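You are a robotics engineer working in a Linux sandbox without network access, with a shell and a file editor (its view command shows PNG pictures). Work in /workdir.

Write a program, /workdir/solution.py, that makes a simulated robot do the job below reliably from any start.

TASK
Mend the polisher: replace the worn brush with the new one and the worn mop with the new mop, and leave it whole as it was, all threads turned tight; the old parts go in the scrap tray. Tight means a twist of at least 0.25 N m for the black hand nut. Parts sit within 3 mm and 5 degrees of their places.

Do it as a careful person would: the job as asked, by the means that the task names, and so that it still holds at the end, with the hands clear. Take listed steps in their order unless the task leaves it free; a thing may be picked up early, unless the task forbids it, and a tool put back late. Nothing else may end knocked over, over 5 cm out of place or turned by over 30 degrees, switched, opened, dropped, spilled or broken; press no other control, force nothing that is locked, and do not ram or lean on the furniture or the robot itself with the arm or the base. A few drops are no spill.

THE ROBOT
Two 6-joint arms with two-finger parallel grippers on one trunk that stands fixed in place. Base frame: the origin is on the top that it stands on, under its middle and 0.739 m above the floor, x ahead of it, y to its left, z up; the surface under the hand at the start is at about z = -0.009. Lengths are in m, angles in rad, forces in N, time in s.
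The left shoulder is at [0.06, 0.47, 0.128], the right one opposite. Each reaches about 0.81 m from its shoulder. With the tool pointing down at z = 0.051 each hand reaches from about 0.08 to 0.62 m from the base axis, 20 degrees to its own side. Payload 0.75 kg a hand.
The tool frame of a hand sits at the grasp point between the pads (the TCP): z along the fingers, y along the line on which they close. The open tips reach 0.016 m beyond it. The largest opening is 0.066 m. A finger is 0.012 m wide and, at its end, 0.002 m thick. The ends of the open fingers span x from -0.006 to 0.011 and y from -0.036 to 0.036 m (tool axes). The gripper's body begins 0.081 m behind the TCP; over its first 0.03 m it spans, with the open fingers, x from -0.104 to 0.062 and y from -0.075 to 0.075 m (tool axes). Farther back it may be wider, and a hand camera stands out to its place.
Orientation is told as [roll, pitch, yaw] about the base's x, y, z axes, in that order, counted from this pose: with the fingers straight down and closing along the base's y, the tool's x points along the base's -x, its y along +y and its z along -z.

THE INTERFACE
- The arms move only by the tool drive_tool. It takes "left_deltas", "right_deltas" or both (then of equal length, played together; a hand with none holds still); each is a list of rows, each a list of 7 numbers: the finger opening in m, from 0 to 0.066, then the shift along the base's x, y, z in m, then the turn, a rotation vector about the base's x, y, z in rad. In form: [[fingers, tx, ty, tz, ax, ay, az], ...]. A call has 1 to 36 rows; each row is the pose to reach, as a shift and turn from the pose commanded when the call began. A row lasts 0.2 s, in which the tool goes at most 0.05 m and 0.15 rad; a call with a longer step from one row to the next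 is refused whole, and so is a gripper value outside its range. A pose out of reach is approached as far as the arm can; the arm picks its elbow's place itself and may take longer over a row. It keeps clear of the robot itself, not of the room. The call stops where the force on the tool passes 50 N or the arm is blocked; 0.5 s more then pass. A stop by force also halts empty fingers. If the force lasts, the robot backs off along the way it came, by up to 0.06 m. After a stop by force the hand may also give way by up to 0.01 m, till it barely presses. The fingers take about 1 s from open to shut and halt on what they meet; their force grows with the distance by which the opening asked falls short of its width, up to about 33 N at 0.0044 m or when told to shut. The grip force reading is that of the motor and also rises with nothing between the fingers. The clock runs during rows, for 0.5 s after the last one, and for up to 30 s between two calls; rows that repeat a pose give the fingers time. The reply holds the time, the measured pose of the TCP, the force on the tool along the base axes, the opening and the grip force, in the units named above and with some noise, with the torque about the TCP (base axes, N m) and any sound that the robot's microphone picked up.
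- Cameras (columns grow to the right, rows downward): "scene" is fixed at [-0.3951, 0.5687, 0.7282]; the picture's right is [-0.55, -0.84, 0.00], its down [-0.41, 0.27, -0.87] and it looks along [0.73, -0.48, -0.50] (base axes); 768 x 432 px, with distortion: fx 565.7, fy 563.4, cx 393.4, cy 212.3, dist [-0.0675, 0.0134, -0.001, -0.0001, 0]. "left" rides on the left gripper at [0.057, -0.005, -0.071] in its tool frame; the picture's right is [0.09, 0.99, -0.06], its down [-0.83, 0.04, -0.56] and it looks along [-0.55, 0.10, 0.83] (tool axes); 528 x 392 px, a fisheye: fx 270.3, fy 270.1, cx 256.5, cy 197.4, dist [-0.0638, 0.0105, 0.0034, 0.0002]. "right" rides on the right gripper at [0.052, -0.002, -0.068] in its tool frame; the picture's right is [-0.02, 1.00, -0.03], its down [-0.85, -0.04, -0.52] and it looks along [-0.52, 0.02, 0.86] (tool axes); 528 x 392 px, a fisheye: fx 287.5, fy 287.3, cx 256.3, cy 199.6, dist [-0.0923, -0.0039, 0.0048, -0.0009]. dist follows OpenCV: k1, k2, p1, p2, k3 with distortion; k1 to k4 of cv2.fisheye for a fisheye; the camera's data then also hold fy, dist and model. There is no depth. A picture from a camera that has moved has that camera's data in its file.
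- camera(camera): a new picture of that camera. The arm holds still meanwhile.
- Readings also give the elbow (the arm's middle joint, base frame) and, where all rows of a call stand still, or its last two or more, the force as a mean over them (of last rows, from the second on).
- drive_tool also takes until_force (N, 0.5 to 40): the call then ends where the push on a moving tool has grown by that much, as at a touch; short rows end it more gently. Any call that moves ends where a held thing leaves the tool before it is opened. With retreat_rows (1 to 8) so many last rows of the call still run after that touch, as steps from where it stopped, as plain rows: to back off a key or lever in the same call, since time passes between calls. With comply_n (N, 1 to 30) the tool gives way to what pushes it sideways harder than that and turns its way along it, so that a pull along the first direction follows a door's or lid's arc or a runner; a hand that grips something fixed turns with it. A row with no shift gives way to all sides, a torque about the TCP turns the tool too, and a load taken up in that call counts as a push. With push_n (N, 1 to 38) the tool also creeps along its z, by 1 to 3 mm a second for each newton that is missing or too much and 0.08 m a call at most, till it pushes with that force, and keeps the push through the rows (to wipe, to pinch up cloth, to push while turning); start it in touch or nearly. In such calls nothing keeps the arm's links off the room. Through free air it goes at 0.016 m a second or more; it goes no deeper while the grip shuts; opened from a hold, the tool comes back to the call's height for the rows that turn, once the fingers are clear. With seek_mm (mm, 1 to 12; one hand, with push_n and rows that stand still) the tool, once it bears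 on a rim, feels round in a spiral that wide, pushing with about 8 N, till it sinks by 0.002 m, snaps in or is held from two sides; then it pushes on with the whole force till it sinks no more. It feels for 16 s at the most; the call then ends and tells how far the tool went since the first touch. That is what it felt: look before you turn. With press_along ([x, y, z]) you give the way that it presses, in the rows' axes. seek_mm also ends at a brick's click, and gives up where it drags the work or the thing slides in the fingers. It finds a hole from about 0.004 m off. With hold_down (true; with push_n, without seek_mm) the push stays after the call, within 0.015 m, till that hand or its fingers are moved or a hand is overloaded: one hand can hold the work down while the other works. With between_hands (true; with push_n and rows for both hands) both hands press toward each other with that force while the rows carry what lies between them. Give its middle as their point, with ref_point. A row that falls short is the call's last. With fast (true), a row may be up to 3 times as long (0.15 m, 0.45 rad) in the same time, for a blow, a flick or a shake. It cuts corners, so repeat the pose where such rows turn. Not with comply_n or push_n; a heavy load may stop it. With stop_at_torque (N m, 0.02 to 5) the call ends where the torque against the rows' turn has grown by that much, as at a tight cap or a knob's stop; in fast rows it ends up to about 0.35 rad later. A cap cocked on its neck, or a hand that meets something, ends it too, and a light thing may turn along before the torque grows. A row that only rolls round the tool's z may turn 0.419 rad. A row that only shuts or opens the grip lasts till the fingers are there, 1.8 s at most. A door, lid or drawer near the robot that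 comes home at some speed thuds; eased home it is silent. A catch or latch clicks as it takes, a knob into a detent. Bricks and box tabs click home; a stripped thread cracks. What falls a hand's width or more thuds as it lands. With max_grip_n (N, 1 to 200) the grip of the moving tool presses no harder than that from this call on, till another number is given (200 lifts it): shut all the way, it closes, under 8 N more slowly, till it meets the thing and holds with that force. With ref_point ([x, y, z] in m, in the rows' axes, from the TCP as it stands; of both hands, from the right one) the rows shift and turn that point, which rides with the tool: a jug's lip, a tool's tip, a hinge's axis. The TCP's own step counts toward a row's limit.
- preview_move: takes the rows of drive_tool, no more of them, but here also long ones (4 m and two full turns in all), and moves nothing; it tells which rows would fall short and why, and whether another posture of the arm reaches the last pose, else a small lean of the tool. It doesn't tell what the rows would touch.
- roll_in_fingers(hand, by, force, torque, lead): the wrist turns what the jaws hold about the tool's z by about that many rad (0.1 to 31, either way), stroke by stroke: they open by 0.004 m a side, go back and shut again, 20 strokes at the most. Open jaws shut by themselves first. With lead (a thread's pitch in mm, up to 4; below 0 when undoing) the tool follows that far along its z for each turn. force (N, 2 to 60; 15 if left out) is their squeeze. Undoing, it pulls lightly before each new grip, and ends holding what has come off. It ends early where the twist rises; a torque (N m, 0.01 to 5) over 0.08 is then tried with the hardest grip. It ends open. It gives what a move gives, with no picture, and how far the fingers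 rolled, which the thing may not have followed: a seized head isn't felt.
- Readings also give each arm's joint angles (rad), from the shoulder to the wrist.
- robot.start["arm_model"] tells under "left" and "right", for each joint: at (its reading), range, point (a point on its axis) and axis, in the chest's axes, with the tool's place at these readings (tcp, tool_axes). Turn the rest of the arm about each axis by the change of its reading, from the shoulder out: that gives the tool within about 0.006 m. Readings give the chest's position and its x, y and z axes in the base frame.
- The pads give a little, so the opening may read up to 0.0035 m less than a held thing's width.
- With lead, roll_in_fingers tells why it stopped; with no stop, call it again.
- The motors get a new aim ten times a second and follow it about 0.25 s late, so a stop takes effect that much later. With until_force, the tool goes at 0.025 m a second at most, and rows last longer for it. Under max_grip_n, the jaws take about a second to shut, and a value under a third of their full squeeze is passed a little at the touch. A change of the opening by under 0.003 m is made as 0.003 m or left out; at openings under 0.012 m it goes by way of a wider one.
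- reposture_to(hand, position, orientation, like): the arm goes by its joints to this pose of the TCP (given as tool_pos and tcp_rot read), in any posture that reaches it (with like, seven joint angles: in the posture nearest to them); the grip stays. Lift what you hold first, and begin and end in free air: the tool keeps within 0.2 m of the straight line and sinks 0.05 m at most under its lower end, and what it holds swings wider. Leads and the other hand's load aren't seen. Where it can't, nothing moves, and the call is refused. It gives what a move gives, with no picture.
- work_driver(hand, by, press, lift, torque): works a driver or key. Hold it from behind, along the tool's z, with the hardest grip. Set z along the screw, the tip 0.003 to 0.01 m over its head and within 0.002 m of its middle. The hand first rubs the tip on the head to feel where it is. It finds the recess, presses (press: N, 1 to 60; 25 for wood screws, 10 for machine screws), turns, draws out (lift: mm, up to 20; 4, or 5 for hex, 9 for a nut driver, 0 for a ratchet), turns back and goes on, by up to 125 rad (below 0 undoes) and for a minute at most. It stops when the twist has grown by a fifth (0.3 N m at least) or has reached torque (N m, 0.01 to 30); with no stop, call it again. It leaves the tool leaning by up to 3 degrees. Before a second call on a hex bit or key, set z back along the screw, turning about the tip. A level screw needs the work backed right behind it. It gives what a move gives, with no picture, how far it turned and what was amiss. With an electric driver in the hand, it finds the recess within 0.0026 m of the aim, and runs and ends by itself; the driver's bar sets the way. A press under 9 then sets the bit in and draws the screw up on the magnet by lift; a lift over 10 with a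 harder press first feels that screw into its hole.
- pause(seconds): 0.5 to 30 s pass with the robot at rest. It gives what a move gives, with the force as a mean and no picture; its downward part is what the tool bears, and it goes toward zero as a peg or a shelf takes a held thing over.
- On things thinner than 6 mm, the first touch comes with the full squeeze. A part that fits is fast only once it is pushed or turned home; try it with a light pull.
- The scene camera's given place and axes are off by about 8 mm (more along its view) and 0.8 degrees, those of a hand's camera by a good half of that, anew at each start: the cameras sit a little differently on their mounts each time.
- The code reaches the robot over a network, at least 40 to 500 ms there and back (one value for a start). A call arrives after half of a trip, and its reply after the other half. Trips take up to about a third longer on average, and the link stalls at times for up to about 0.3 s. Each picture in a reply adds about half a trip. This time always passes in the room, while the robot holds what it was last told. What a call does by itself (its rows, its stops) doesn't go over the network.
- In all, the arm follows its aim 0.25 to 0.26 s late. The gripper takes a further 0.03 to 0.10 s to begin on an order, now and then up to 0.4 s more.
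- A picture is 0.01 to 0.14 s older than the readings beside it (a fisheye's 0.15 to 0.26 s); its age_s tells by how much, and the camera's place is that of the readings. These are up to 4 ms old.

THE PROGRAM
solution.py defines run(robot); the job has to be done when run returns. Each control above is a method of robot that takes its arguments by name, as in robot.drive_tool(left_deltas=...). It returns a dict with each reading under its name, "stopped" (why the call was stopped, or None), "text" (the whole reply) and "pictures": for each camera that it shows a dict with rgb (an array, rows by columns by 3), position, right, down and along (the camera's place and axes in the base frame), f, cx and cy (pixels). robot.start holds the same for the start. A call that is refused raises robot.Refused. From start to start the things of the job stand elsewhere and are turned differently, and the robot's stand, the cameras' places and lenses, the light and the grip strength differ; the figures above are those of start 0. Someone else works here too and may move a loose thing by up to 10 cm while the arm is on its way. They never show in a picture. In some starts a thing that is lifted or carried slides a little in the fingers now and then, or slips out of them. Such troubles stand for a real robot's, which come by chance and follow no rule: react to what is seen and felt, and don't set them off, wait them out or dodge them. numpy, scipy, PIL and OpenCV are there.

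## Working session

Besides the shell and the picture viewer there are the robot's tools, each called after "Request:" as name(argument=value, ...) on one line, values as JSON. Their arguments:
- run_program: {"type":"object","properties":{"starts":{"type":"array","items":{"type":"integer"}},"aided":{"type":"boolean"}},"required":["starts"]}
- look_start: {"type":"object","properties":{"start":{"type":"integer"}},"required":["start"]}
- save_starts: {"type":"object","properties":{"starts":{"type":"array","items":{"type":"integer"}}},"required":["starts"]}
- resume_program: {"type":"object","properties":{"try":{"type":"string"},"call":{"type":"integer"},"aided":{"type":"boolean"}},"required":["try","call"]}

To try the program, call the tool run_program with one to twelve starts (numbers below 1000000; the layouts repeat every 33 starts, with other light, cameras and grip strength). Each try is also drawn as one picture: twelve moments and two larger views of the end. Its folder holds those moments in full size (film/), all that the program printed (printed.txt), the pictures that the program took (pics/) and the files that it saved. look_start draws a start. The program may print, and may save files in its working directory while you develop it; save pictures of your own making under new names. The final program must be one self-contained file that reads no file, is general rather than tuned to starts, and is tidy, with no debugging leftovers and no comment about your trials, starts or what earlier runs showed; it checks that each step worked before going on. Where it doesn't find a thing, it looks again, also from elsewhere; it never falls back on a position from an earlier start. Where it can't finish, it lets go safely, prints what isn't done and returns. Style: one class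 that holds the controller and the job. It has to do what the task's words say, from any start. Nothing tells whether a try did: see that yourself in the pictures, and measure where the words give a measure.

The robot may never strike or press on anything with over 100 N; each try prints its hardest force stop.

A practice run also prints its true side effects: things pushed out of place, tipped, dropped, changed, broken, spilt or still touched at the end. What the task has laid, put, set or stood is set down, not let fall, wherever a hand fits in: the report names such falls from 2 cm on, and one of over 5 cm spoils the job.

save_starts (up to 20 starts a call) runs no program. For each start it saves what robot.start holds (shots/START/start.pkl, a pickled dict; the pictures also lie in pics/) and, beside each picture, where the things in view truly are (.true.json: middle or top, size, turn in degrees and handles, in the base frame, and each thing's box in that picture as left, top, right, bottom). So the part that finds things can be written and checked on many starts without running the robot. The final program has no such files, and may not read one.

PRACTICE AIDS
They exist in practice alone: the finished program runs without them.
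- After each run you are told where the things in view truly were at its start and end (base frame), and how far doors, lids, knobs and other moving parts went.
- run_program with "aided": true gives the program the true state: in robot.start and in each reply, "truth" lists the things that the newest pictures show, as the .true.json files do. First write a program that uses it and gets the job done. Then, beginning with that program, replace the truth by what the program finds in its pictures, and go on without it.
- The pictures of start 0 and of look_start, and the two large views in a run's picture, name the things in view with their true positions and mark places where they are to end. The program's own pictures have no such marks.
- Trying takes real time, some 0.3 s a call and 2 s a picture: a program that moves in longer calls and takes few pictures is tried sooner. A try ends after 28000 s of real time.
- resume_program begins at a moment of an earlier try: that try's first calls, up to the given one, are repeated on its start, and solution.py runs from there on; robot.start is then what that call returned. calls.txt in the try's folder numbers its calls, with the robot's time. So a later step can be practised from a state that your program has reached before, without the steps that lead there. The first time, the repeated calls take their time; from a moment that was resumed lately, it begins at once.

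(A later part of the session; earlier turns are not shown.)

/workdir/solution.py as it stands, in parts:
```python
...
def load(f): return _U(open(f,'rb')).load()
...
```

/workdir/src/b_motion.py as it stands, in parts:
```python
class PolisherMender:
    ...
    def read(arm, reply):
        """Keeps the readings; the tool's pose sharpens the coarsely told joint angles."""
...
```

```bash
cd /workdir && awk '$1>=395 && $1<=600' runs/031_start50/notes.txt | grep -vE " up " | sed -E 's/ T \[[^]]*\]//; s/ +/ /g' | cut -c1-190 | head -90
```

```text
397 540.4 inhand new brush [ -1. -0.2 1. 0. -0. -141.1] [0.5578] ([0.287, 0.148, 0.034], [0.017, 0.052], 77.0, 0)
400 546.1 lower 2.0 [-215.4 29.2] p [0.1269 0.0433 0.0467] F [ 1. -2.4 3.7] gap 0.0318 [0.121, 0.042, 0.024] [0.007, 0.042] 50.0 0
401 547.2 lower -1.5 [-215.3 29.8] p [0.1269 0.0439 0.0431] F [-0.3 -2.1 3.9] gap 0.0318 [0.121, 0.043, 0.021] [0.003, 0.038] 50.0 0
402 548.2 lower -5.7 [-215.5 30.2] p [0.1267 0.0443 0.0389] F [ 1. -1.8 4. ] gap 0.0318 [0.121, 0.043, 0.017] [-0.001, 0.034] 50.0 0
403 549.2 lower -7.6 [-215.5 28.6] p [0.1267 0.0429 0.037 ] F [-0.4 0.8 9.5] gap 0.0318 [0.121, 0.042, 0.015] [-0.002, 0.032] 50.0 0
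404 550.2 lower -7.5 [-215.1 26.7] p [0.1271 0.0413 0.0371] F [ 1.3 1. 16.8] gap 0.0318 [0.121, 0.04, 0.015] [-0.002, 0.032] 50.0 0
408 553.2 released new brush [ -1.6 0. -11.2 0. ] risen 10.4 [0.6327] ([0.121, 0.039, 0.015], [-0.002, 0.032], 50.0, 0)
410 559.0 CHECKPOINT handed 06:33:54
416 566.9 stack [0.3418 0.0164 0.2239 1.0072] [(1, 0.55, 0.0), (2, 0.32, 0.0)] rise nan
422 575.0 lying new brush [ 0.1248 0.0381 0.037 -0. -0. ] 0.77 [0.2655] ([0.121, 0.039, 0.015], [-0.002, 0.032], 50.0, 0)
422 575.0 twin worn brush [ 0.1248 0.038 0.0373 0. -0. ] 0.6 [0.] ([0.303, -0.314, 0.028], [0.01, 0.045], -65.0, 0)
426 581.4 grasp p [0.1241 0.0383 0.0424] e [-0.6 1.4 0. ] [ 0.1 0. -0. ] F [0.3 3.2 4.2] gap 0.045 [0.121, 0.039, 0.015] [-0.002, 0.032] 50.0 0
429 583.8 inhand new brush [ -1.2 -0.1 -0.6 0. -0. -34.2] [0.6356] ([0.121, 0.039, 0.026], [0.008, 0.043], 50.0, 0)
430 588.1 CHECKPOINT over spindle 06:34:25
431 588.1 inhand new brush [ 0.3 0. -0.3 0. -0. -14.1] [0.5802] ([0.343, 0.021, 0.255], [0.237, 0.272], 27.0, 0)
436 593.8 lower 85.0 [0.1 0.6] p [0.3426 0.0185 0.2571] F [13.1 22.4 8.9] gap 0.031 [0.341, 0.019, 0.229] [0.211, 0.247] 27.0 1
437 594.8 lower 83.3 [0.3 0.8] p [0.3427 0.0187 0.2554] F [12.5 20.4 9.9] gap 0.031 [0.341, 0.02, 0.227] [0.209, 0.245] 28.0 1
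438 595.8 lower 77.8 [-0. 0.5] p [0.3424 0.0184 0.2499] F [12.4 21.3 8.7] gap 0.031 [0.34, 0.019, 0.222] [0.204, 0.24] 28.0 1
439 596.8 lower 75.1 [0.4 0.8] p [0.3428 0.0187 0.2472] F [12.3 21.1 8.7] gap 0.031 [0.341, 0.02, 0.219] [0.201, 0.237] 28.0 0
440 597.8 lower 71.6 [0.1 0.8] p [0.3425 0.0186 0.2437] F [11.8 19.2 8.8] gap 0.031 [0.34, 0.02, 0.215] [0.198, 0.233] 28.0 0
441 598.8 lower 71.6 [0.1 0.9] p [0.3423 0.0183 0.2438] F [10.9 19.2 10.3] gap 0.031 [0.34, 0.019, 0.215] [0.198, 0.233] 28.0 0
442 599.8 lower 71.8 [0.2 0.8] p [0.3422 0.0179 0.244 ] F [ 8.7 16.7 11.3] gap 0.031 [0.34, 0.019, 0.215] [0.197, 0.234] 28.0 1
443 600.8 lower 71.9 [0.3 0.8] p [0.3422 0.0176 0.2441] F [ 9.2 13.5 12.6] gap 0.031 [0.34, 0.019, 0.216] [0.197, 0.234] 28.0 1
447 604.2 inhand new brush [ -0.2 -0. 0.2 -0. -0. -21.4] [0.636] ([0.34, 0.019, 0.256], [0.237, 0.275], 28.0, 1)
453 611.0 lower 86.6 [-0.7 -0.3] p [0.3417 0.0172 0.2586] F [12.8 21. 9.6] gap 0.031 [0.34, 0.018, 0.23] [0.212, 0.248] 28.0 0
454 612.0 lower 83.3 [ 0.3 -0.1] p [0.3428 0.0173 0.2552] F [12.5 21.5 9.1] gap 0.031 [0.341, 0.019, 0.227] [0.209, 0.244] 28.0 0
455 613.0 lower 79.5 [0.5 0.2] p [0.3429 0.0176 0.2515] F [12.6 21.1 7. ] gap 0.031 [0.341, 0.019, 0.223] [0.205, 0.241] 28.0 0
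456 614.1 lower 75.3 [0.6 0. ] p [0.3431 0.0175 0.2472] F [11.9 21.4 8. ] gap 0.031 [0.341, 0.019, 0.219] [0.201, 0.237] 28.0 0
457 615.1 lower 71.7 [ 0.7 -0.1] p [0.3431 0.0174 0.2437] F [11.4 21.3 7.7] gap 0.031 [0.341, 0.019, 0.215] [0.198, 0.233] 28.0 0
458 616.1 lower 71.2 [ 0.1 -0.3] p [0.3424 0.0169 0.2432] F [10.4 18.1 9.3] gap 0.031 [0.34, 0.018, 0.215] [0.197, 0.233] 28.0 1
459 617.1 lower 71.3 [ 0.1 -0.2] p [0.3423 0.0167 0.2433] F [ 7.8 13.2 7.3] gap 0.031 [0.34, 0.018, 0.215] [0.196, 0.233] 28.0 1
460 618.1 lower 71.2 [ 0. -0.3] p [0.3421 0.0164 0.2431] F [ 7.8 15. 11.6] gap 0.031 [0.34, 0.018, 0.215] [0.196, 0.234] 28.0 1
464 621.5 inhand new brush [ 0. -0. -0.1 0. -0. -23.4] [0.6557] ([0.34, 0.018, 0.255], [0.236, 0.274], 28.0, 1)
467 625.2 lower 90.6 [1.1 0.5] p [0.3434 0.0181 0.2626] F [12.3 21.5 10.9] gap 0.031 [0.341, 0.019, 0.234] [0.216, 0.252] 28.0 0
468 626.2 lower 90.6 [1.2 0.4] p [0.3433 0.0177 0.2626] F [10.3 18.8 11.9] gap 0.031 [0.341, 0.019, 0.234] [0.217, 0.252] 28.0 0
469 627.2 lower 87.6 [ 0.6 -0.3] p [0.3428 0.0171 0.2596] F [ 8.6 15. 7.5] gap 0.031 [0.341, 0.018, 0.231] [0.214, 0.249] 28.0 0
470 628.2 lower 81.6 [1. 0.3] p [0.3432 0.0178 0.2536] F [10. 16.2 8.1] gap 0.031 [0.341, 0.019, 0.225] [0.207, 0.243] 28.0 0
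471 629.2 lower 72.3 [0.7 0.4] p [0.3431 0.0182 0.2443] F [12.3 21.3 8.2] gap 0.031 [0.341, 0.019, 0.216] [0.197, 0.234] 28.0 1
472 630.2 lower 71.9 [0.5 0.3] p [0.3428 0.0179 0.2438] F [11.6 20.2 7.6] gap 0.031 [0.341, 0.019, 0.215] [0.198, 0.233] 28.0 0
473 631.2 lower 71.8 [0.7 0.4] p [0.3428 0.0177 0.2438] F [11.2 17.9 10.3] gap 0.031 [0.341, 0.019, 0.215] [0.198, 0.233] 28.0 0
474 632.2 lower 71.8 [0.6 0.4] p [0.3427 0.0175 0.2438] F [ 8.5 14.9 12.5] gap 0.031 [0.341, 0.019, 0.215] [0.198, 0.233] 28.0 0
478 635.6 inhand new brush [ 0.1 0. -0.1 0. -0. -21.2] [0.6608] ([0.34, 0.019, 0.254], [0.236, 0.272], 28.0, 0)
483 641.3 lower 89.4 [-1. 1.3] p [0.3412 0.0187 0.2614] F [12.2 22.3 9.6] gap 0.031 [0.339, 0.02, 0.233] [0.215, 0.251] 28.0 1
484 642.3 lower 86.2 [-0.5 1.5] p [0.3417 0.0189 0.2583] F [13.2 20.6 9.7] gap 0.031 [0.34, 0.02, 0.23] [0.212, 0.248] 28.0 0
485 643.3 lower 82.2 [-0.7 1.6] p [0.3415 0.0191 0.2542] F [12.1 20.5 9. ] gap 0.031 [0.34, 0.02, 0.226] [0.208, 0.244] 28.0 1
486 644.3 lower 77.7 [-0.9 0.8] p [0.3413 0.0183 0.2498] F [13.1 20.7 8.5] gap 0.031 [0.339, 0.019, 0.221] [0.203, 0.24] 28.0 1
487 645.3 lower 74.0 [-0.6 1.5] p [0.3416 0.019 0.2461] F [12.8 20.6 7.6] gap 0.031 [0.34, 0.02, 0.218] [0.2, 0.236] 28.0 1
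488 646.3 lower 71.3 [-0.8 0.9] p [0.3413 0.0183 0.2434] F [10.8 19.8 7.8] gap 0.031 [0.339, 0.019, 0.215] [0.197, 0.233] 28.0 0
489 647.3 lower 71.3 [-0.8 0.9] p [0.3412 0.018 0.2434] F [10.2 17.4 9.5] gap 0.031 [0.339, 0.019, 0.215] [0.198, 0.233] 28.0 0
490 648.4 lower 70.8 [-0.9 0.4] p [0.3409 0.0173 0.2429] F [10.7 15.3 9.9] gap 0.031 [0.339, 0.019, 0.215] [0.197, 0.232] 28.0 0
491 649.4 lower 70.9 [-0.8 0.3] p [0.3409 0.017 0.243 ] F [ 8.8 14. 12. ] gap 0.031 [0.339, 0.019, 0.215] [0.196, 0.233] 28.0 1
495 653.2 inhand new brush [ 0. -0. -0.1 0. -0. -21.1] [0.6708] ([0.338, 0.018, 0.255], [0.236, 0.273], 28.0, 1)
501 660.0 lower 90.5 [-0.7 1.9] p [0.3416 0.0191 0.2626] F [12.5 21. 10.9] gap 0.031 [0.339, 0.02, 0.234] [0.216, 0.252] 29.0 1
502 661.0 lower 90.5 [-0.7 1.9] p [0.3414 0.0188 0.2626] F [11.3 18.8 10.7] gap 0.031 [0.339, 0.02, 0.234] [0.217, 0.252] 29.0 0
503 662.0 lower 81.2 [-0.5 1.5] p [0.3418 0.0188 0.2533] F [12.9 21. 8.9] gap 0.031 [0.34, 0.02, 0.225] [0.207, 0.243] 29.0 1
504 663.0 lower 78.5 [-0.2 1.6] p [0.3421 0.0189 0.2506] F [10.2 18.7 9.7] gap 0.031 [0.34, 0.02, 0.222] [0.204, 0.24] 29.0 1
505 664.0 lower 73.5 [-0.3 1.5] p [0.342 0.0188 0.2456] F [11.5 20.5 7.7] gap 0.031 [0.34, 0.02, 0.217] [0.199, 0.236] 29.0 1
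506 665.0 lower 71.4 [-0. 1.5] p [0.3422 0.0187 0.2435] F [11.5 20.4 8.9] gap 0.031 [0.34, 0.02, 0.215] [0.197, 0.233] 29.0 1
507 666.0 lower 71.5 [-0.1 1.4] p [0.342 0.0183 0.2437] F [10. 17.6 10. ] gap 0.031 [0.34, 0.02, 0.215] [0.198, 0.233] 29.0 0
508 667.0 lower 71.4 [-0.4 1.7] p [0.3415 0.0183 0.2435] F [ 8.3 15.4 11.4] gap 0.031 [0.34, 0.02, 0.215] [0.198, 0.233] 29.0 0
509 668.0 lower 71.5 [-0.2 1.7] p [0.3416 0.018 0.2436] F [ 8.6 13.5 12.3] gap 0.031 [0.34, 0.02, 0.215] [0.197, 0.234] 29.0 1
513 671.4 inhand new brush [ 0.2 -0. -0.1 -0. -0. -9.9] [0.649] ([0.339, 0.019, 0.254], [0.235, 0.272], 29.0, 1)
517 676.1 lower 91.3 [ 0.8 -0.3] p [0.3429 0.0172 0.2636] F [12.5 22.3 9.8] gap 0.031 [0.341, 0.018, 0.235] [0.216, 0.254] 28.0 1
518 677.1 lower 86.0 [1.2 0.7] p [0.3433 0.0182 0.2582] F [12.4 22. 8.5] gap 0.031 [0.341, 0.019, 0.23] [0.211, 0.249] 28.0 1
519 678.1 lower 83.1 [ 0.7 -0. ] p [0.3428 0.0175 0.2553] F [ 9.5 16.3 6.1] gap 0.031 [0.341, 0.018, 0.227] [0.208, 0.246] 28.0 1
520 679.1 lower 78.5 [1.1 0.2] p [0.3432 0.0177 0.2507] F [12.7 21.1 8.1] gap 0.031 [0.341, 0.018, 0.222] [0.204, 0.241] 28.0 1
521 680.1 lower 74.7 [ 0.8 -0.5] p [0.3429 0.0171 0.247 ] F [11.2 21.3 7.9] gap 0.031 [0.341, 0.018, 0.219] [0.2, 0.238] 28.0 1
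522 681.1 lower 71.5 [1.2 0.5] p [0.3433 0.018 0.2437] F [11.8 20.7 7.9] gap 0.031 [0.341, 0.019, 0.216] [0.197, 0.234] 28.0 1
523 682.1 lower 71.1 [0.8 0.7] p [0.3428 0.0179 0.2434] F [11. 20. 9.] gap 0.031 [0.341, 0.019, 0.215] [0.197, 0.233] 28.0 1
524 683.1 lower 71.0 [0.9 0.5] p [0.3427 0.0174 0.2432] F [ 9.9 16.4 9.9] gap 0.031 [0.341, 0.019, 0.215] [0.197, 0.233] 28.0 0
525 684.1 lower 70.9 [0.7 0.5] p [0.3424 0.0172 0.2431] F [ 7.9 14.4 11.6] gap 0.031 [0.34, 0.019, 0.215] [0.197, 0.232] 29.0 0
528 687.9 TROUBLE the new brush doesn't go down the spindle
528 687.9 CHECKPOINT trouble 06:37:44
537 700.6 lower 6.4 [-215.8 25.1] p [0.126 0.0423 0.0493] F [1.3 2.6 3.8] gap 0.031 [0.123, 0.043, 0.022] [0.004, 0.041] 51.0 1
538 701.6 lower 2.4 [-215.6 25.2] p [0.1261 0.0423 0.0453] F [0.2 2.6 4.2] gap 0.031 [0.123, 0.043, 0.018] [0.0, 0.037] 51.0 1
539 702.6 lower -0.6 [-215.6 25.7] p [0.1261 0.0426 0.0424] F [1. 1.9 4.6] gap 0.031 [0.123, 0.043, 0.015] [-0.002, 0.033] 51.0 0
540 703.6 lower -1.1 [-215.2 26.7] p [0.1264 0.0434 0.0419] F [-0.3 2.3 10.4] gap 0.031 [0.123, 0.044, 0.015] [-0.002, 0.032] 51.0 0
544 707.4 released new brush [ 0. 0. -9.6 -80. ] risen 10.6 [0.5689] ([0.125, 0.044, 0.015], [-0.002, 0.032], 52.0, 0)
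552 722.2 stack [0.3418 0.0164 0.2242 1.0072] [(1, 0.53, 0.0), (2, 0.3, 0.0)] rise nan
558 730.3 lying new brush [ 0.1287 0.0437 0.0366 -0. -0. ] 0.74 [0.2688] ([0.125, 0.044, 0.015], [-0.002, 0.032], 52.0, 0)
558 730.3 twin worn brush [ 0.1287 0.0437 0.0366 0. -0. ] 0.6 [0.] ([0.303, -0.314, 0.028], [0.01, 0.045], -65.0, 0)
562 736.5 grasp p [0.1288 0.0428 0.0419] e [ 0.2 0.3 -0.1] [-0.3 0.2 0.1] F [-0.5 -1.5 2.4] gap 0.0447 [0.125, 0.044, 0.015] [-0.002, 0.032] 52.0 0
565 739.4 inhand new brush [-1.3 -0.1 -0.4 0. -0. -0.3] [0.6255] ([0.126, 0.047, 0.029], [0.011, 0.046], 52.0, 0)
566 743.7 CHECKPOINT over spindle 06:38:44
567 743.7 inhand new brush [ 0.1 0. -0. -0. -0. -2.8] [0.6352] ([0.341, 0.016, 0.258], [0.24, 0.275], 29.0, 0)
571 748.4 lower 85.7 [-0.9 0.8] p [0.3409 0.0176 0.2576] F [13.3 21.4 8.8] gap 0.0307 [0.339, 0.02, 0.229] [0.212, 0.247] 30.0 0
572 749.4 lower 82.5 [-0.8 1. ] p [0.341 0.0178 0.2544] F [13. 21. 8.6] gap 0.0307 [0.34, 0.02, 0.226] [0.208, 0.244] 30.0 0
573 750.4 lower 78.4 [-0.8 1. ] p [0.341 0.0177 0.2503] F [11.4 21.5 7.5] gap 0.0307 [0.34, 0.02, 0.222] [0.204, 0.239] 30.0 0
574 751.4 lower 73.9 [-0.8 1.1] p [0.341 0.0179 0.2458] F [12.4 21.1 9. ] gap 0.0307 [0.34, 0.02, 0.217] [0.2, 0.235] 30.0 0
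575 752.4 lower 71.4 [-0.9 0.5] p [0.3409 0.0172 0.2433] F [12.2 19.7 8.3] gap 0.0307 [0.339, 0.02, 0.215] [0.198, 0.233] 30.0 0
```

```bash
cd /workdir && awk '$1>=575 && $1<=680' runs/031_start50/notes.txt | grep -E "lower|inhand" | awk '{if($3=="lower") printf " %s", $4; else printf "\n%s %s %s:", $1,$4,$5}' | head -20; echo; cat > dev/so.py <<'E'
# slide_on halts
import sys,glob,re
for run in sorted(sum((glob.glob(f'/workdir/runs/{g}*') for g in sys.argv[1:]),[])):
    out=[]; on=False; cur=None
    for l in open(run+'/notes.txt'):
        w=l.split()
        if len(w)<4: continue
        if 'CHECKPOINT' in l: on='over spindle' in l
        if on and w[2]=='inhand': cur=[l.split('inhand ')[1].split(' [')[0],[],[]]; out.append(cur)
        if on and w[2]=='lower': cur[1].append(float(w[3])); cur[2].append(re.search(r'\[(.*?)\]',l).group(1).split())
    s=''
    for name,h,xy in out:
        halts=[f'{b:.0f}' for a,b in zip(h,h[1:]) if a-b<1.4 and b>3]
        if halts or not h or h[-1]>3: s+=f' | {name}: {",".join(halts)} -> {h[-1] if h else None}'
    print(run.split('/')[-1],s)
E
python3 dev/so.py 031 027 026
```

```text
 71.4 71.5 71.5 71.4
582 new brush: 93.3 90.2 86.3 81.1 77.6 73.3 71.4 71.0 55.9 45.2 31.9 20.7 10.3 -0.1 -1.4
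637 new mop: 1.9 -1.6 -5.5 -7.8 -7.9
670 new mop:
672 new mop: 50.6 48.1 44.0 40.0 35.1
026_start15 
026_start16 
026_start18  | new brush: 66,66,66 -> 65.8
026_start19  | flange: 6 -> -0.5
026_start20  | flange: 5 -> -0.8
026_start27  | hand nut: 6,7 -> -0.4
026_start28  | flange: 6 -> 0.6
026_start31  | new mop: 39 -> -1.4
027_start11 
027_start16  | new brush: 67 -> -0.4 | hand nut: 4 -> -0.2
027_start21  | new mop: 37 -> -0.4 | flange: 7 -> 0.4
027_start23  | new brush: 69,69,69 -> 68.7 | new brush: 67 -> -0.4 | flange: 5,5,5 -> 5.3
027_start24 
027_start25  | new mop: 46 -> -1.6
027_start26  | flange: 7 -> -0.1
027_start29 
027_start30  | new mop: 30 -> 0.6 | hand nut: 5 -> -0.1
027_start32  | flange: 25,25,25 -> 25.2 | flange: 6 -> -0.8
027_start5  | new mop: 44 -> -0.9
031_start33  | flange: 6,6,6 -> 6.0
031_start34  | new mop: 29 -> -0.7
031_start35  | new brush: 65 -> -1.2
031_start36 
031_start40  | flange: 6 -> -0.5
031_start46  | flange: 7,7,8 -> 7.5
031_start47  | new brush: 66,66,66 -> 66.4
031_start50  | new brush: 72,72,72 -> 71.9 | new brush: 71,71,71 -> 71.2 | new brush: 91,72,72,72 -> 71.8 | new brush: 71,71,71 -> 70.9 | new brush: 90,72,71,72 -> 71.5 | new brush: 71,71,71 -> 70.9 | new brush: 72,72,71 -> 71.4 | new brush: 71 -> -1.4
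031_start56 
031_start59  | flange: 7,7,7 -> 7.1 | flange: 25,7,7,7 -> 7.1 | flange: 25,25,25 -> 25.3 | flange: 26,26,26 -> 25.7 | flange: 6 -> 0.5
031_start62  | new brush: 66,67,66 -> 66.4 | flange: 23,23,23 -> 22.7 | flange: 5,4 -> -2.1
031_start63  | flange: 7,6,6 -> 6.4
```

```bash
cd /workdir && cat > dev/ly.py <<'E'
import sys,glob,re,numpy as np, collections
D=collections.defaultdict(list)
for run in sorted(sum((glob.glob(f'/workdir/runs/{g}*') for g in sys.argv[1:]),[])):
    ls=open(run+'/notes.txt').read().split('\n')
    for l,nx in zip(ls,ls[1:]):
        m=re.match(r'(\d+) \S+ lying (.*?) \[(.*?)\] (\S+) \[(.*?)\] \(\[(.*?)\]',l)
        if m:
            s=np.array(m.group(3).split(),float); t=np.array(m.group(6).split(','),float)
            D[m.group(2),'close' if ' twin ' in nx else 'far',bool(np.linalg.norm(s[:2]-t[:2])<.02)].append((float(m.group(4)),float(m.group(5)),run[-11:],m.group(1)))
for k in sorted(D):
    v=np.array([x[:2] for x in D[k]]); print(k,len(v),'score',np.percentile(v[:,0],[0,5,50,100]).round(2),'col',np.percentile(v[:,1],[0,5,50,95,100]).round(2))
E
python3 dev/ly.py 031 027 026
```

```text
Traceback (most recent call last):
  File "/workdir/dev/ly.py", line 9, in <module>
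    D[m.group(2),'close' if ' twin ' in nx else 'far',bool(np.linalg.norm(s[:2]-t[:2])<.02)].append((float(m.group(4)),float(m.group(5)),run[-11:],m.group(1)))
                                                                                                     ~~~~~^^^^^^^^^^^^
ValueError: could not convert string to float: '[0.7376]'
```

```bash
cd /workdir && sed -i 's/float(m.group(4)),/float(m.group(4).strip("[]")),/' dev/ly.py && python3 dev/ly.py 031 027 026; grep -h " lying hand nut" runs/031_start63/notes.txt | cut -c1-170 | head -30
```

```text
('flange', 'close', True) 24 score [0.59 0.61 0.64 0.7 ] col [-0.09 -0.08 -0.03  0.07  0.07]
('flange', 'far', False) 3 score [0.12 0.13 0.28 0.43] col [-0.05 -0.04  0.01  0.02  0.02]
('flange', 'far', True) 39 score [0.54 0.6  0.66 0.74] col [-0.08 -0.04  0.02  0.09  0.11]
('hand nut', 'close', False) 6 score [0.37 0.38 0.41 0.45] col [-0.22 -0.22 -0.21 -0.19 -0.19]
('hand nut', 'close', True) 27 score [0.58 0.6  0.7  0.78] col [-0.07 -0.06 -0.03  0.09  0.09]
('hand nut', 'far', False) 10 score [0.07 0.08 0.12 0.71] col [-0.9  -0.6  -0.06  0.05  0.06]
('hand nut', 'far', True) 46 score [0.6  0.63 0.69 0.87] col [-0.07 -0.06  0.03  0.12  0.12]
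('new brush', 'close', True) 26 score [0.67 0.67 0.76 0.8 ] col [0.24 0.27 0.37 0.47 0.5 ]
('new brush', 'far', False) 2 score [0.03 0.03 0.06 0.1 ] col [0.01 0.01 0.04 0.06 0.07]
('new brush', 'far', True) 71 score [0.67 0.69 0.77 0.84] col [0.26 0.29 0.42 0.49 0.53]
('new mop', 'close', True) 27 score [0.79 0.79 0.83 0.89] col [0.58 0.64 0.72 0.84 0.86]
('new mop', 'far', False) 12 score [0.07 0.08 0.51 0.71] col [-0.07 -0.04  0.16  0.71  0.72]
('new mop', 'far', True) 69 score [0.51 0.76 0.84 0.89] col [0.47 0.57 0.71 0.87 0.96]
('worn brush', 'close', True) 12 score [0.53 0.55 0.62 0.68] col [0. 0. 0. 0. 0.]
('worn brush', 'far', True) 19 score [0.58 0.59 0.63 0.68] col [0. 0. 0. 0. 0.]
('worn mop', 'close', True) 12 score [0.78 0.79 0.8  0.82] col [0.6  0.64 0.74 0.81 0.81]
('worn mop', 'far', False) 3 score [0.22 0.23 0.34 0.52] col [-0.03 -0.03 -0.02  0.19  0.22]
('worn mop', 'far', True) 23 score [0.13 0.61 0.8  0.84] col [0.16 0.48 0.73 0.82 0.83]
179 279.1 lying hand nut [ 0.1158 -0.1801  0.0099  0.     -0.    ] 0.75 [0.0523] ([0.115, -0.179, 0.001], [-0.007, 0.01], -72.0, 0)
543 806.4 lying hand nut [ 0.116  -0.1801  0.0104  0.      0.    ] 0.69 [0.0598] ([0.115, -0.179, 0.001], [-0.007, 0.01], -72.0, 0)
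570 849.0 lying hand nut [ 0.1163 -0.1584  0.003   0.      0.    ] 0.12 [-0.0089] ([0.091, -0.088, 0.001], [-0.007, 0.01], -75.0, 0)
570 849.0 lying hand nut [ 0.0926 -0.0892  0.0102 -0.     -0.    ] 0.79 [0.0594] ([0.091, -0.088, 0.001], [-0.007, 0.01], -75.0, 0)
576 857.2 lying hand nut [ 0.093  -0.0889  0.0101  0.     -0.    ] 0.69 [0.0559] ([0.091, -0.088, 0.001], [-0.007, 0.01], -75.0, 0)
630 931.6 lying hand nut [ 0.0841 -0.0642  0.0032  0.179   0.0152] 0.14 [-0.0137] ([0.465, 0.158, 0.008], [-0.011, 0.027], 124.0, 151)
630 931.6 lying hand nut [-0.0286  0.0394  0.0079 -0.     -0.    ] 0.19 [0.0402] ([0.465, 0.158, 0.008], [-0.011, 0.027], 124.0, 151)
636 941.1 lying hand nut [ 0.3927 -0.2946  0.0272  0.     -0.    ] 0.71 [-0.9042] ([0.465, 0.158, 0.008], [-0.011, 0.027], 124.0, 151)
642 952.3 lying hand nut [ 0.2982 -0.3162  0.0141 -0.     -0.    ] 0.61 [-0.233] ([0.465, 0.158, 0.008], [-0.011, 0.027], 124.0, 151)
648 963.5 lying hand nut [ 0.2886 -0.3072  0.0195 -0.0766 -0.1923] 0.37 [-0.1897] ([0.465, 0.158, 0.008], [-0.011, 0.027], 124.0, 151)
677 1005.2 lying hand nut [ 0.3138 -0.2994  0.0211  0.     -0.    ] 0.39 [-0.1915] ([0.465, 0.158, 0.008], [-0.011, 0.027], 124.0, 151)
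708 1048.7 lying hand nut [ 0.313  -0.2821  0.0208  0.1242 -0.2492] 0.42 [-0.2137] ([0.465, 0.158, 0.008], [-0.011, 0.027], 124.0, 151)
743 1099.6 lying hand nut [ 0.3219 -0.2725  0.0173  0.0813 -0.2452] 0.42 [-0.2161] ([0.465, 0.158, 0.008], [-0.011, 0.027], 124.0, 151)
779 1149.7 lying hand nut [ 0.3194 -0.2678  0.015   0.132  -0.1838] 0.4 [-0.2149] ([0.465, 0.158, 0.008], [-0.011, 0.027], 124.0, 151)
807 1190.1 lying hand nut [ 0.3341 -0.2631  0.0214  0.0996 -0.2966] 0.45 [-0.219] ([0.465, 0.158, 0.008], [-0.011, 0.027], 124.0, 151)
```

```bash
cd /workdir && cat > dev/st.py <<'E'
import sys,glob; sys.path.insert(0,'/workdir')
from solution import *
for run in sorted(sum((glob.glob(f'runs/{g}*') for g in sys.argv[1:]),[])):
    G=[g for g in load(run+'/log.pkl')['log'] if g[1]!='camera']
    for i,(n,name,kw,rep,st) in enumerate(G):
        if rep.get('stopped') and 'right_deltas' in kw and np.hypot(rep['right_tool_pos'][0]-.06,rep['right_tool_pos'][1]+.47)>.42:
            nx=[g for g in G[i+1:i+30] if 'right_deltas' in g[2] or g[2].get('hand')=='right'][:4]
            print(run[5:],n,rep['stopped'][28:48],'z',G[i-1][3]['right_tool_pos'][2],rep['right_tool_pos'][2],[([b for b in g[4] if b not in('drive','follow','route','line','look')][0][:7],round(1e3*(g[3]['right_tool_pos'][2]-rep['right_tool_pos'][2]),1)) for g in nx])
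E
python3 dev/st.py 031 027 026 | head -40
```

```text
026_start15 725 ): the torque grew b z 0.2115 0.2105 [('bear', 0.1), ('set_fin', 3.4), ('command', 2.1), ('roll', -0.8)]
026_start16 631 d): the torque grew  z 0.2017 0.1999 [('bear', 0.1), ('set_fin', 0.4), ('command', 1.8), ('roll', 1.8)]
026_start16 778 ): the torque grew b z 0.2002 0.1999 [('bear', 0.0), ('set_fin', 0.0), ('command', 2.1), ('roll', 2.2)]
026_start16 929 ): the torque grew b z 0.1996 0.1999 [('bear', -0.1), ('set_fin', -0.2), ('command', 1.6), ('roll', -0.2)]
026_start16 1076 ): the torque grew b z 0.2014 0.2017 [('bear', 2.7), ('set_fin', 3.1), ('command', 5.0), ('roll', 5.8)]
026_start18 709 d): the torque grew  z 0.2087 0.2071 [('bear', 0.0), ('set_fin', 0.2), ('command', 0.1), ('roll', 0.3)]
026_start19 644 ): the torque grew b z 0.2009 0.2006 [('bear', 2.8), ('set_fin', 4.5), ('command', 5.8), ('roll', 9.3)]
026_start20 660 d): the torque grew  z 0.2046 0.2038 [('bear', 0.3), ('set_fin', 3.5), ('command', 3.6), ('roll', 2.3)]
026_start27 664 ): the torque grew b z 0.2231 0.2232 [('bear', 0.5), ('set_fin', 0.7), ('command', 4.2), ('roll', 1.7)]
026_start28 579 ): the torque grew b z 0.2034 0.2037 [('bear', 0.2), ('set_fin', 0.5), ('command', 0.7), ('roll', 2.9)]
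026_start31 581 d): the torque grew  z 0.2032 0.2028 [('bear', 0.1), ('set_fin', -0.2), ('command', 1.2), ('roll', 1.2)]
027_start11 682 d): the torque grew  z 0.2045 0.2039 [('bear', 0.0), ('set_fin', 1.8), ('command', 1.8), ('roll', 2.2)]
027_start16 674 d): the torque grew  z 0.2013 0.1985 [('bear', 3.2), ('set_fin', 4.6), ('command', 7.6), ('roll', 8.0)]
027_start21 665 d): the torque grew  z 0.2106 0.21 [('bear', -0.2), ('set_fin', 0.9), ('command', 2.3), ('roll', 4.1)]
027_start23 929 d): the torque grew  z 0.2096 0.2087 [('bear', 0.0), ('set_fin', 2.3), ('command', -0.8), ('roll', 3.5)]
027_start24 659 ): the torque grew b z 0.2204 0.2199 [('bear', -0.1), ('set_fin', 0.6), ('command', 2.7), ('roll', 4.2)]
027_start25 646 d): the torque grew  z 0.2088 0.2086 [('bear', 0.0), ('set_fin', 0.2), ('command', 1.9), ('roll', 3.9)]
027_start26 620 d): the torque grew  z 0.2107 0.21 [('bear', 0.1), ('set_fin', -1.1), ('command', -1.0), ('roll', 0.2)]
027_start29 751 d): the torque grew  z 0.1969 0.1918 [('bear', 0.5), ('set_fin', 1.1), ('command', 3.8), ('roll', 3.6)]
027_start30 679 d): the torque grew  z 0.2042 0.2024 [('bear', 0.1), ('set_fin', 5.4), ('command', 5.7), ('roll', 7.8)]
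027_start32 730 d): the torque grew  z 0.2216 0.2195 [('bear', 1.0), ('set_fin', 3.2), ('command', 1.9), ('roll', 1.9)]
027_start5 726 d): the torque grew  z 0.2011 0.1961 [('bear', 0.1), ('set_fin', 0.1), ('command', 2.8), ('roll', 2.6)]
031_start33 736 d): the torque grew  z 0.2136 0.2119 [('bear', 0.1), ('set_fin', 0.2), ('command', 0.2), ('roll', 1.9)]
031_start34 606 ): the held thing le z 0.2106 0.2127 [('bear', 10.3), ('bear', 26.7), ('set_fin', 24.9), ('command', 23.4)]
031_start34 612 ): the held thing le z 0.2122 0.223 [('bear', 16.4), ('set_fin', 14.6), ('command', 13.1), ('let_go', 25.6)]
031_start35 672 ): the torque grew b z 0.1966 0.1967 [('bear', 0.2), ('set_fin', 2.2), ('command', 2.1), ('roll', 3.8)]
031_start36 665 d): the torque grew  z 0.2056 0.2051 [('bear', 0.0), ('set_fin', 2.6), ('command', 2.8), ('roll', 3.7)]
031_start40 375 ): the held thing le z 0.0413 0.2095 [('bear', 13.6), ('set_fin', 15.8), ('command', 16.2), ('let_go', 20.6)]
031_start40 713 d): the torque grew  z 0.2109 0.2109 [('bear', 0.0), ('set_fin', 0.2), ('command', 2.3), ('roll', 2.2)]
031_start46 470 ): the held thing le z 0.041 0.1596 [('bear', 8.2), ('set_fin', 9.5), ('command', 9.5), ('let_go', 22.5)]
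031_start46 744 d): the torque grew  z 0.2087 0.2088 [('bear', 0.1), ('set_fin', 3.2), ('command', 5.8), ('roll', 7.7)]
031_start47 483 ): the held thing le z 0.0401 0.1566 [('bear', 4.2), ('set_fin', 6.8), ('command', 8.5), ('let_go', 18.9)]
031_start47 779 d): the torque grew  z 0.2026 0.2023 [('bear', 0.1), ('set_fin', 3.1), ('command', 3.1), ('roll', 3.1)]
031_start50 913 ): the held thing le z 0.2352 0.2344 [('bear', 8.2), ('set_fin', 12.5), ('command', 13.6), ('let_go', 26.8)]
031_start50 1006 d): the torque grew  z 0.2279 0.2285 [('bear', 0.0), ('set_fin', 4.8), ('command', 4.9), ('roll', 6.7)]
031_start56 866 d): the torque grew  z 0.2136 0.2116 [('bear', 0.0), ('set_fin', 4.0), ('command', -0.3), ('roll', 8.7)]
031_start59 698 d): the torque grew  z 0.2073 0.2066 [('bear', 0.0), ('set_fin', -0.9), ('command', -0.6), ('roll', 1.3)]
031_start62 811 ): the torque grew b z 0.1938 0.1878 [('bear', 0.0), ('set_fin', 5.1), ('command', 4.0), ('roll', 2.8)]
031_start62 822 d): the torque grew  z 0.19 0.1874 [('bear', 0.2), ('set_fin', 3.0), ('command', 3.0), ('roll', 3.0)]
031_start62 868 ): the torque grew b z 0.1935 0.1876 [('bear', 0.2), ('set_fin', 2.8), ('command', 4.6), ('roll', 4.6)]
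```

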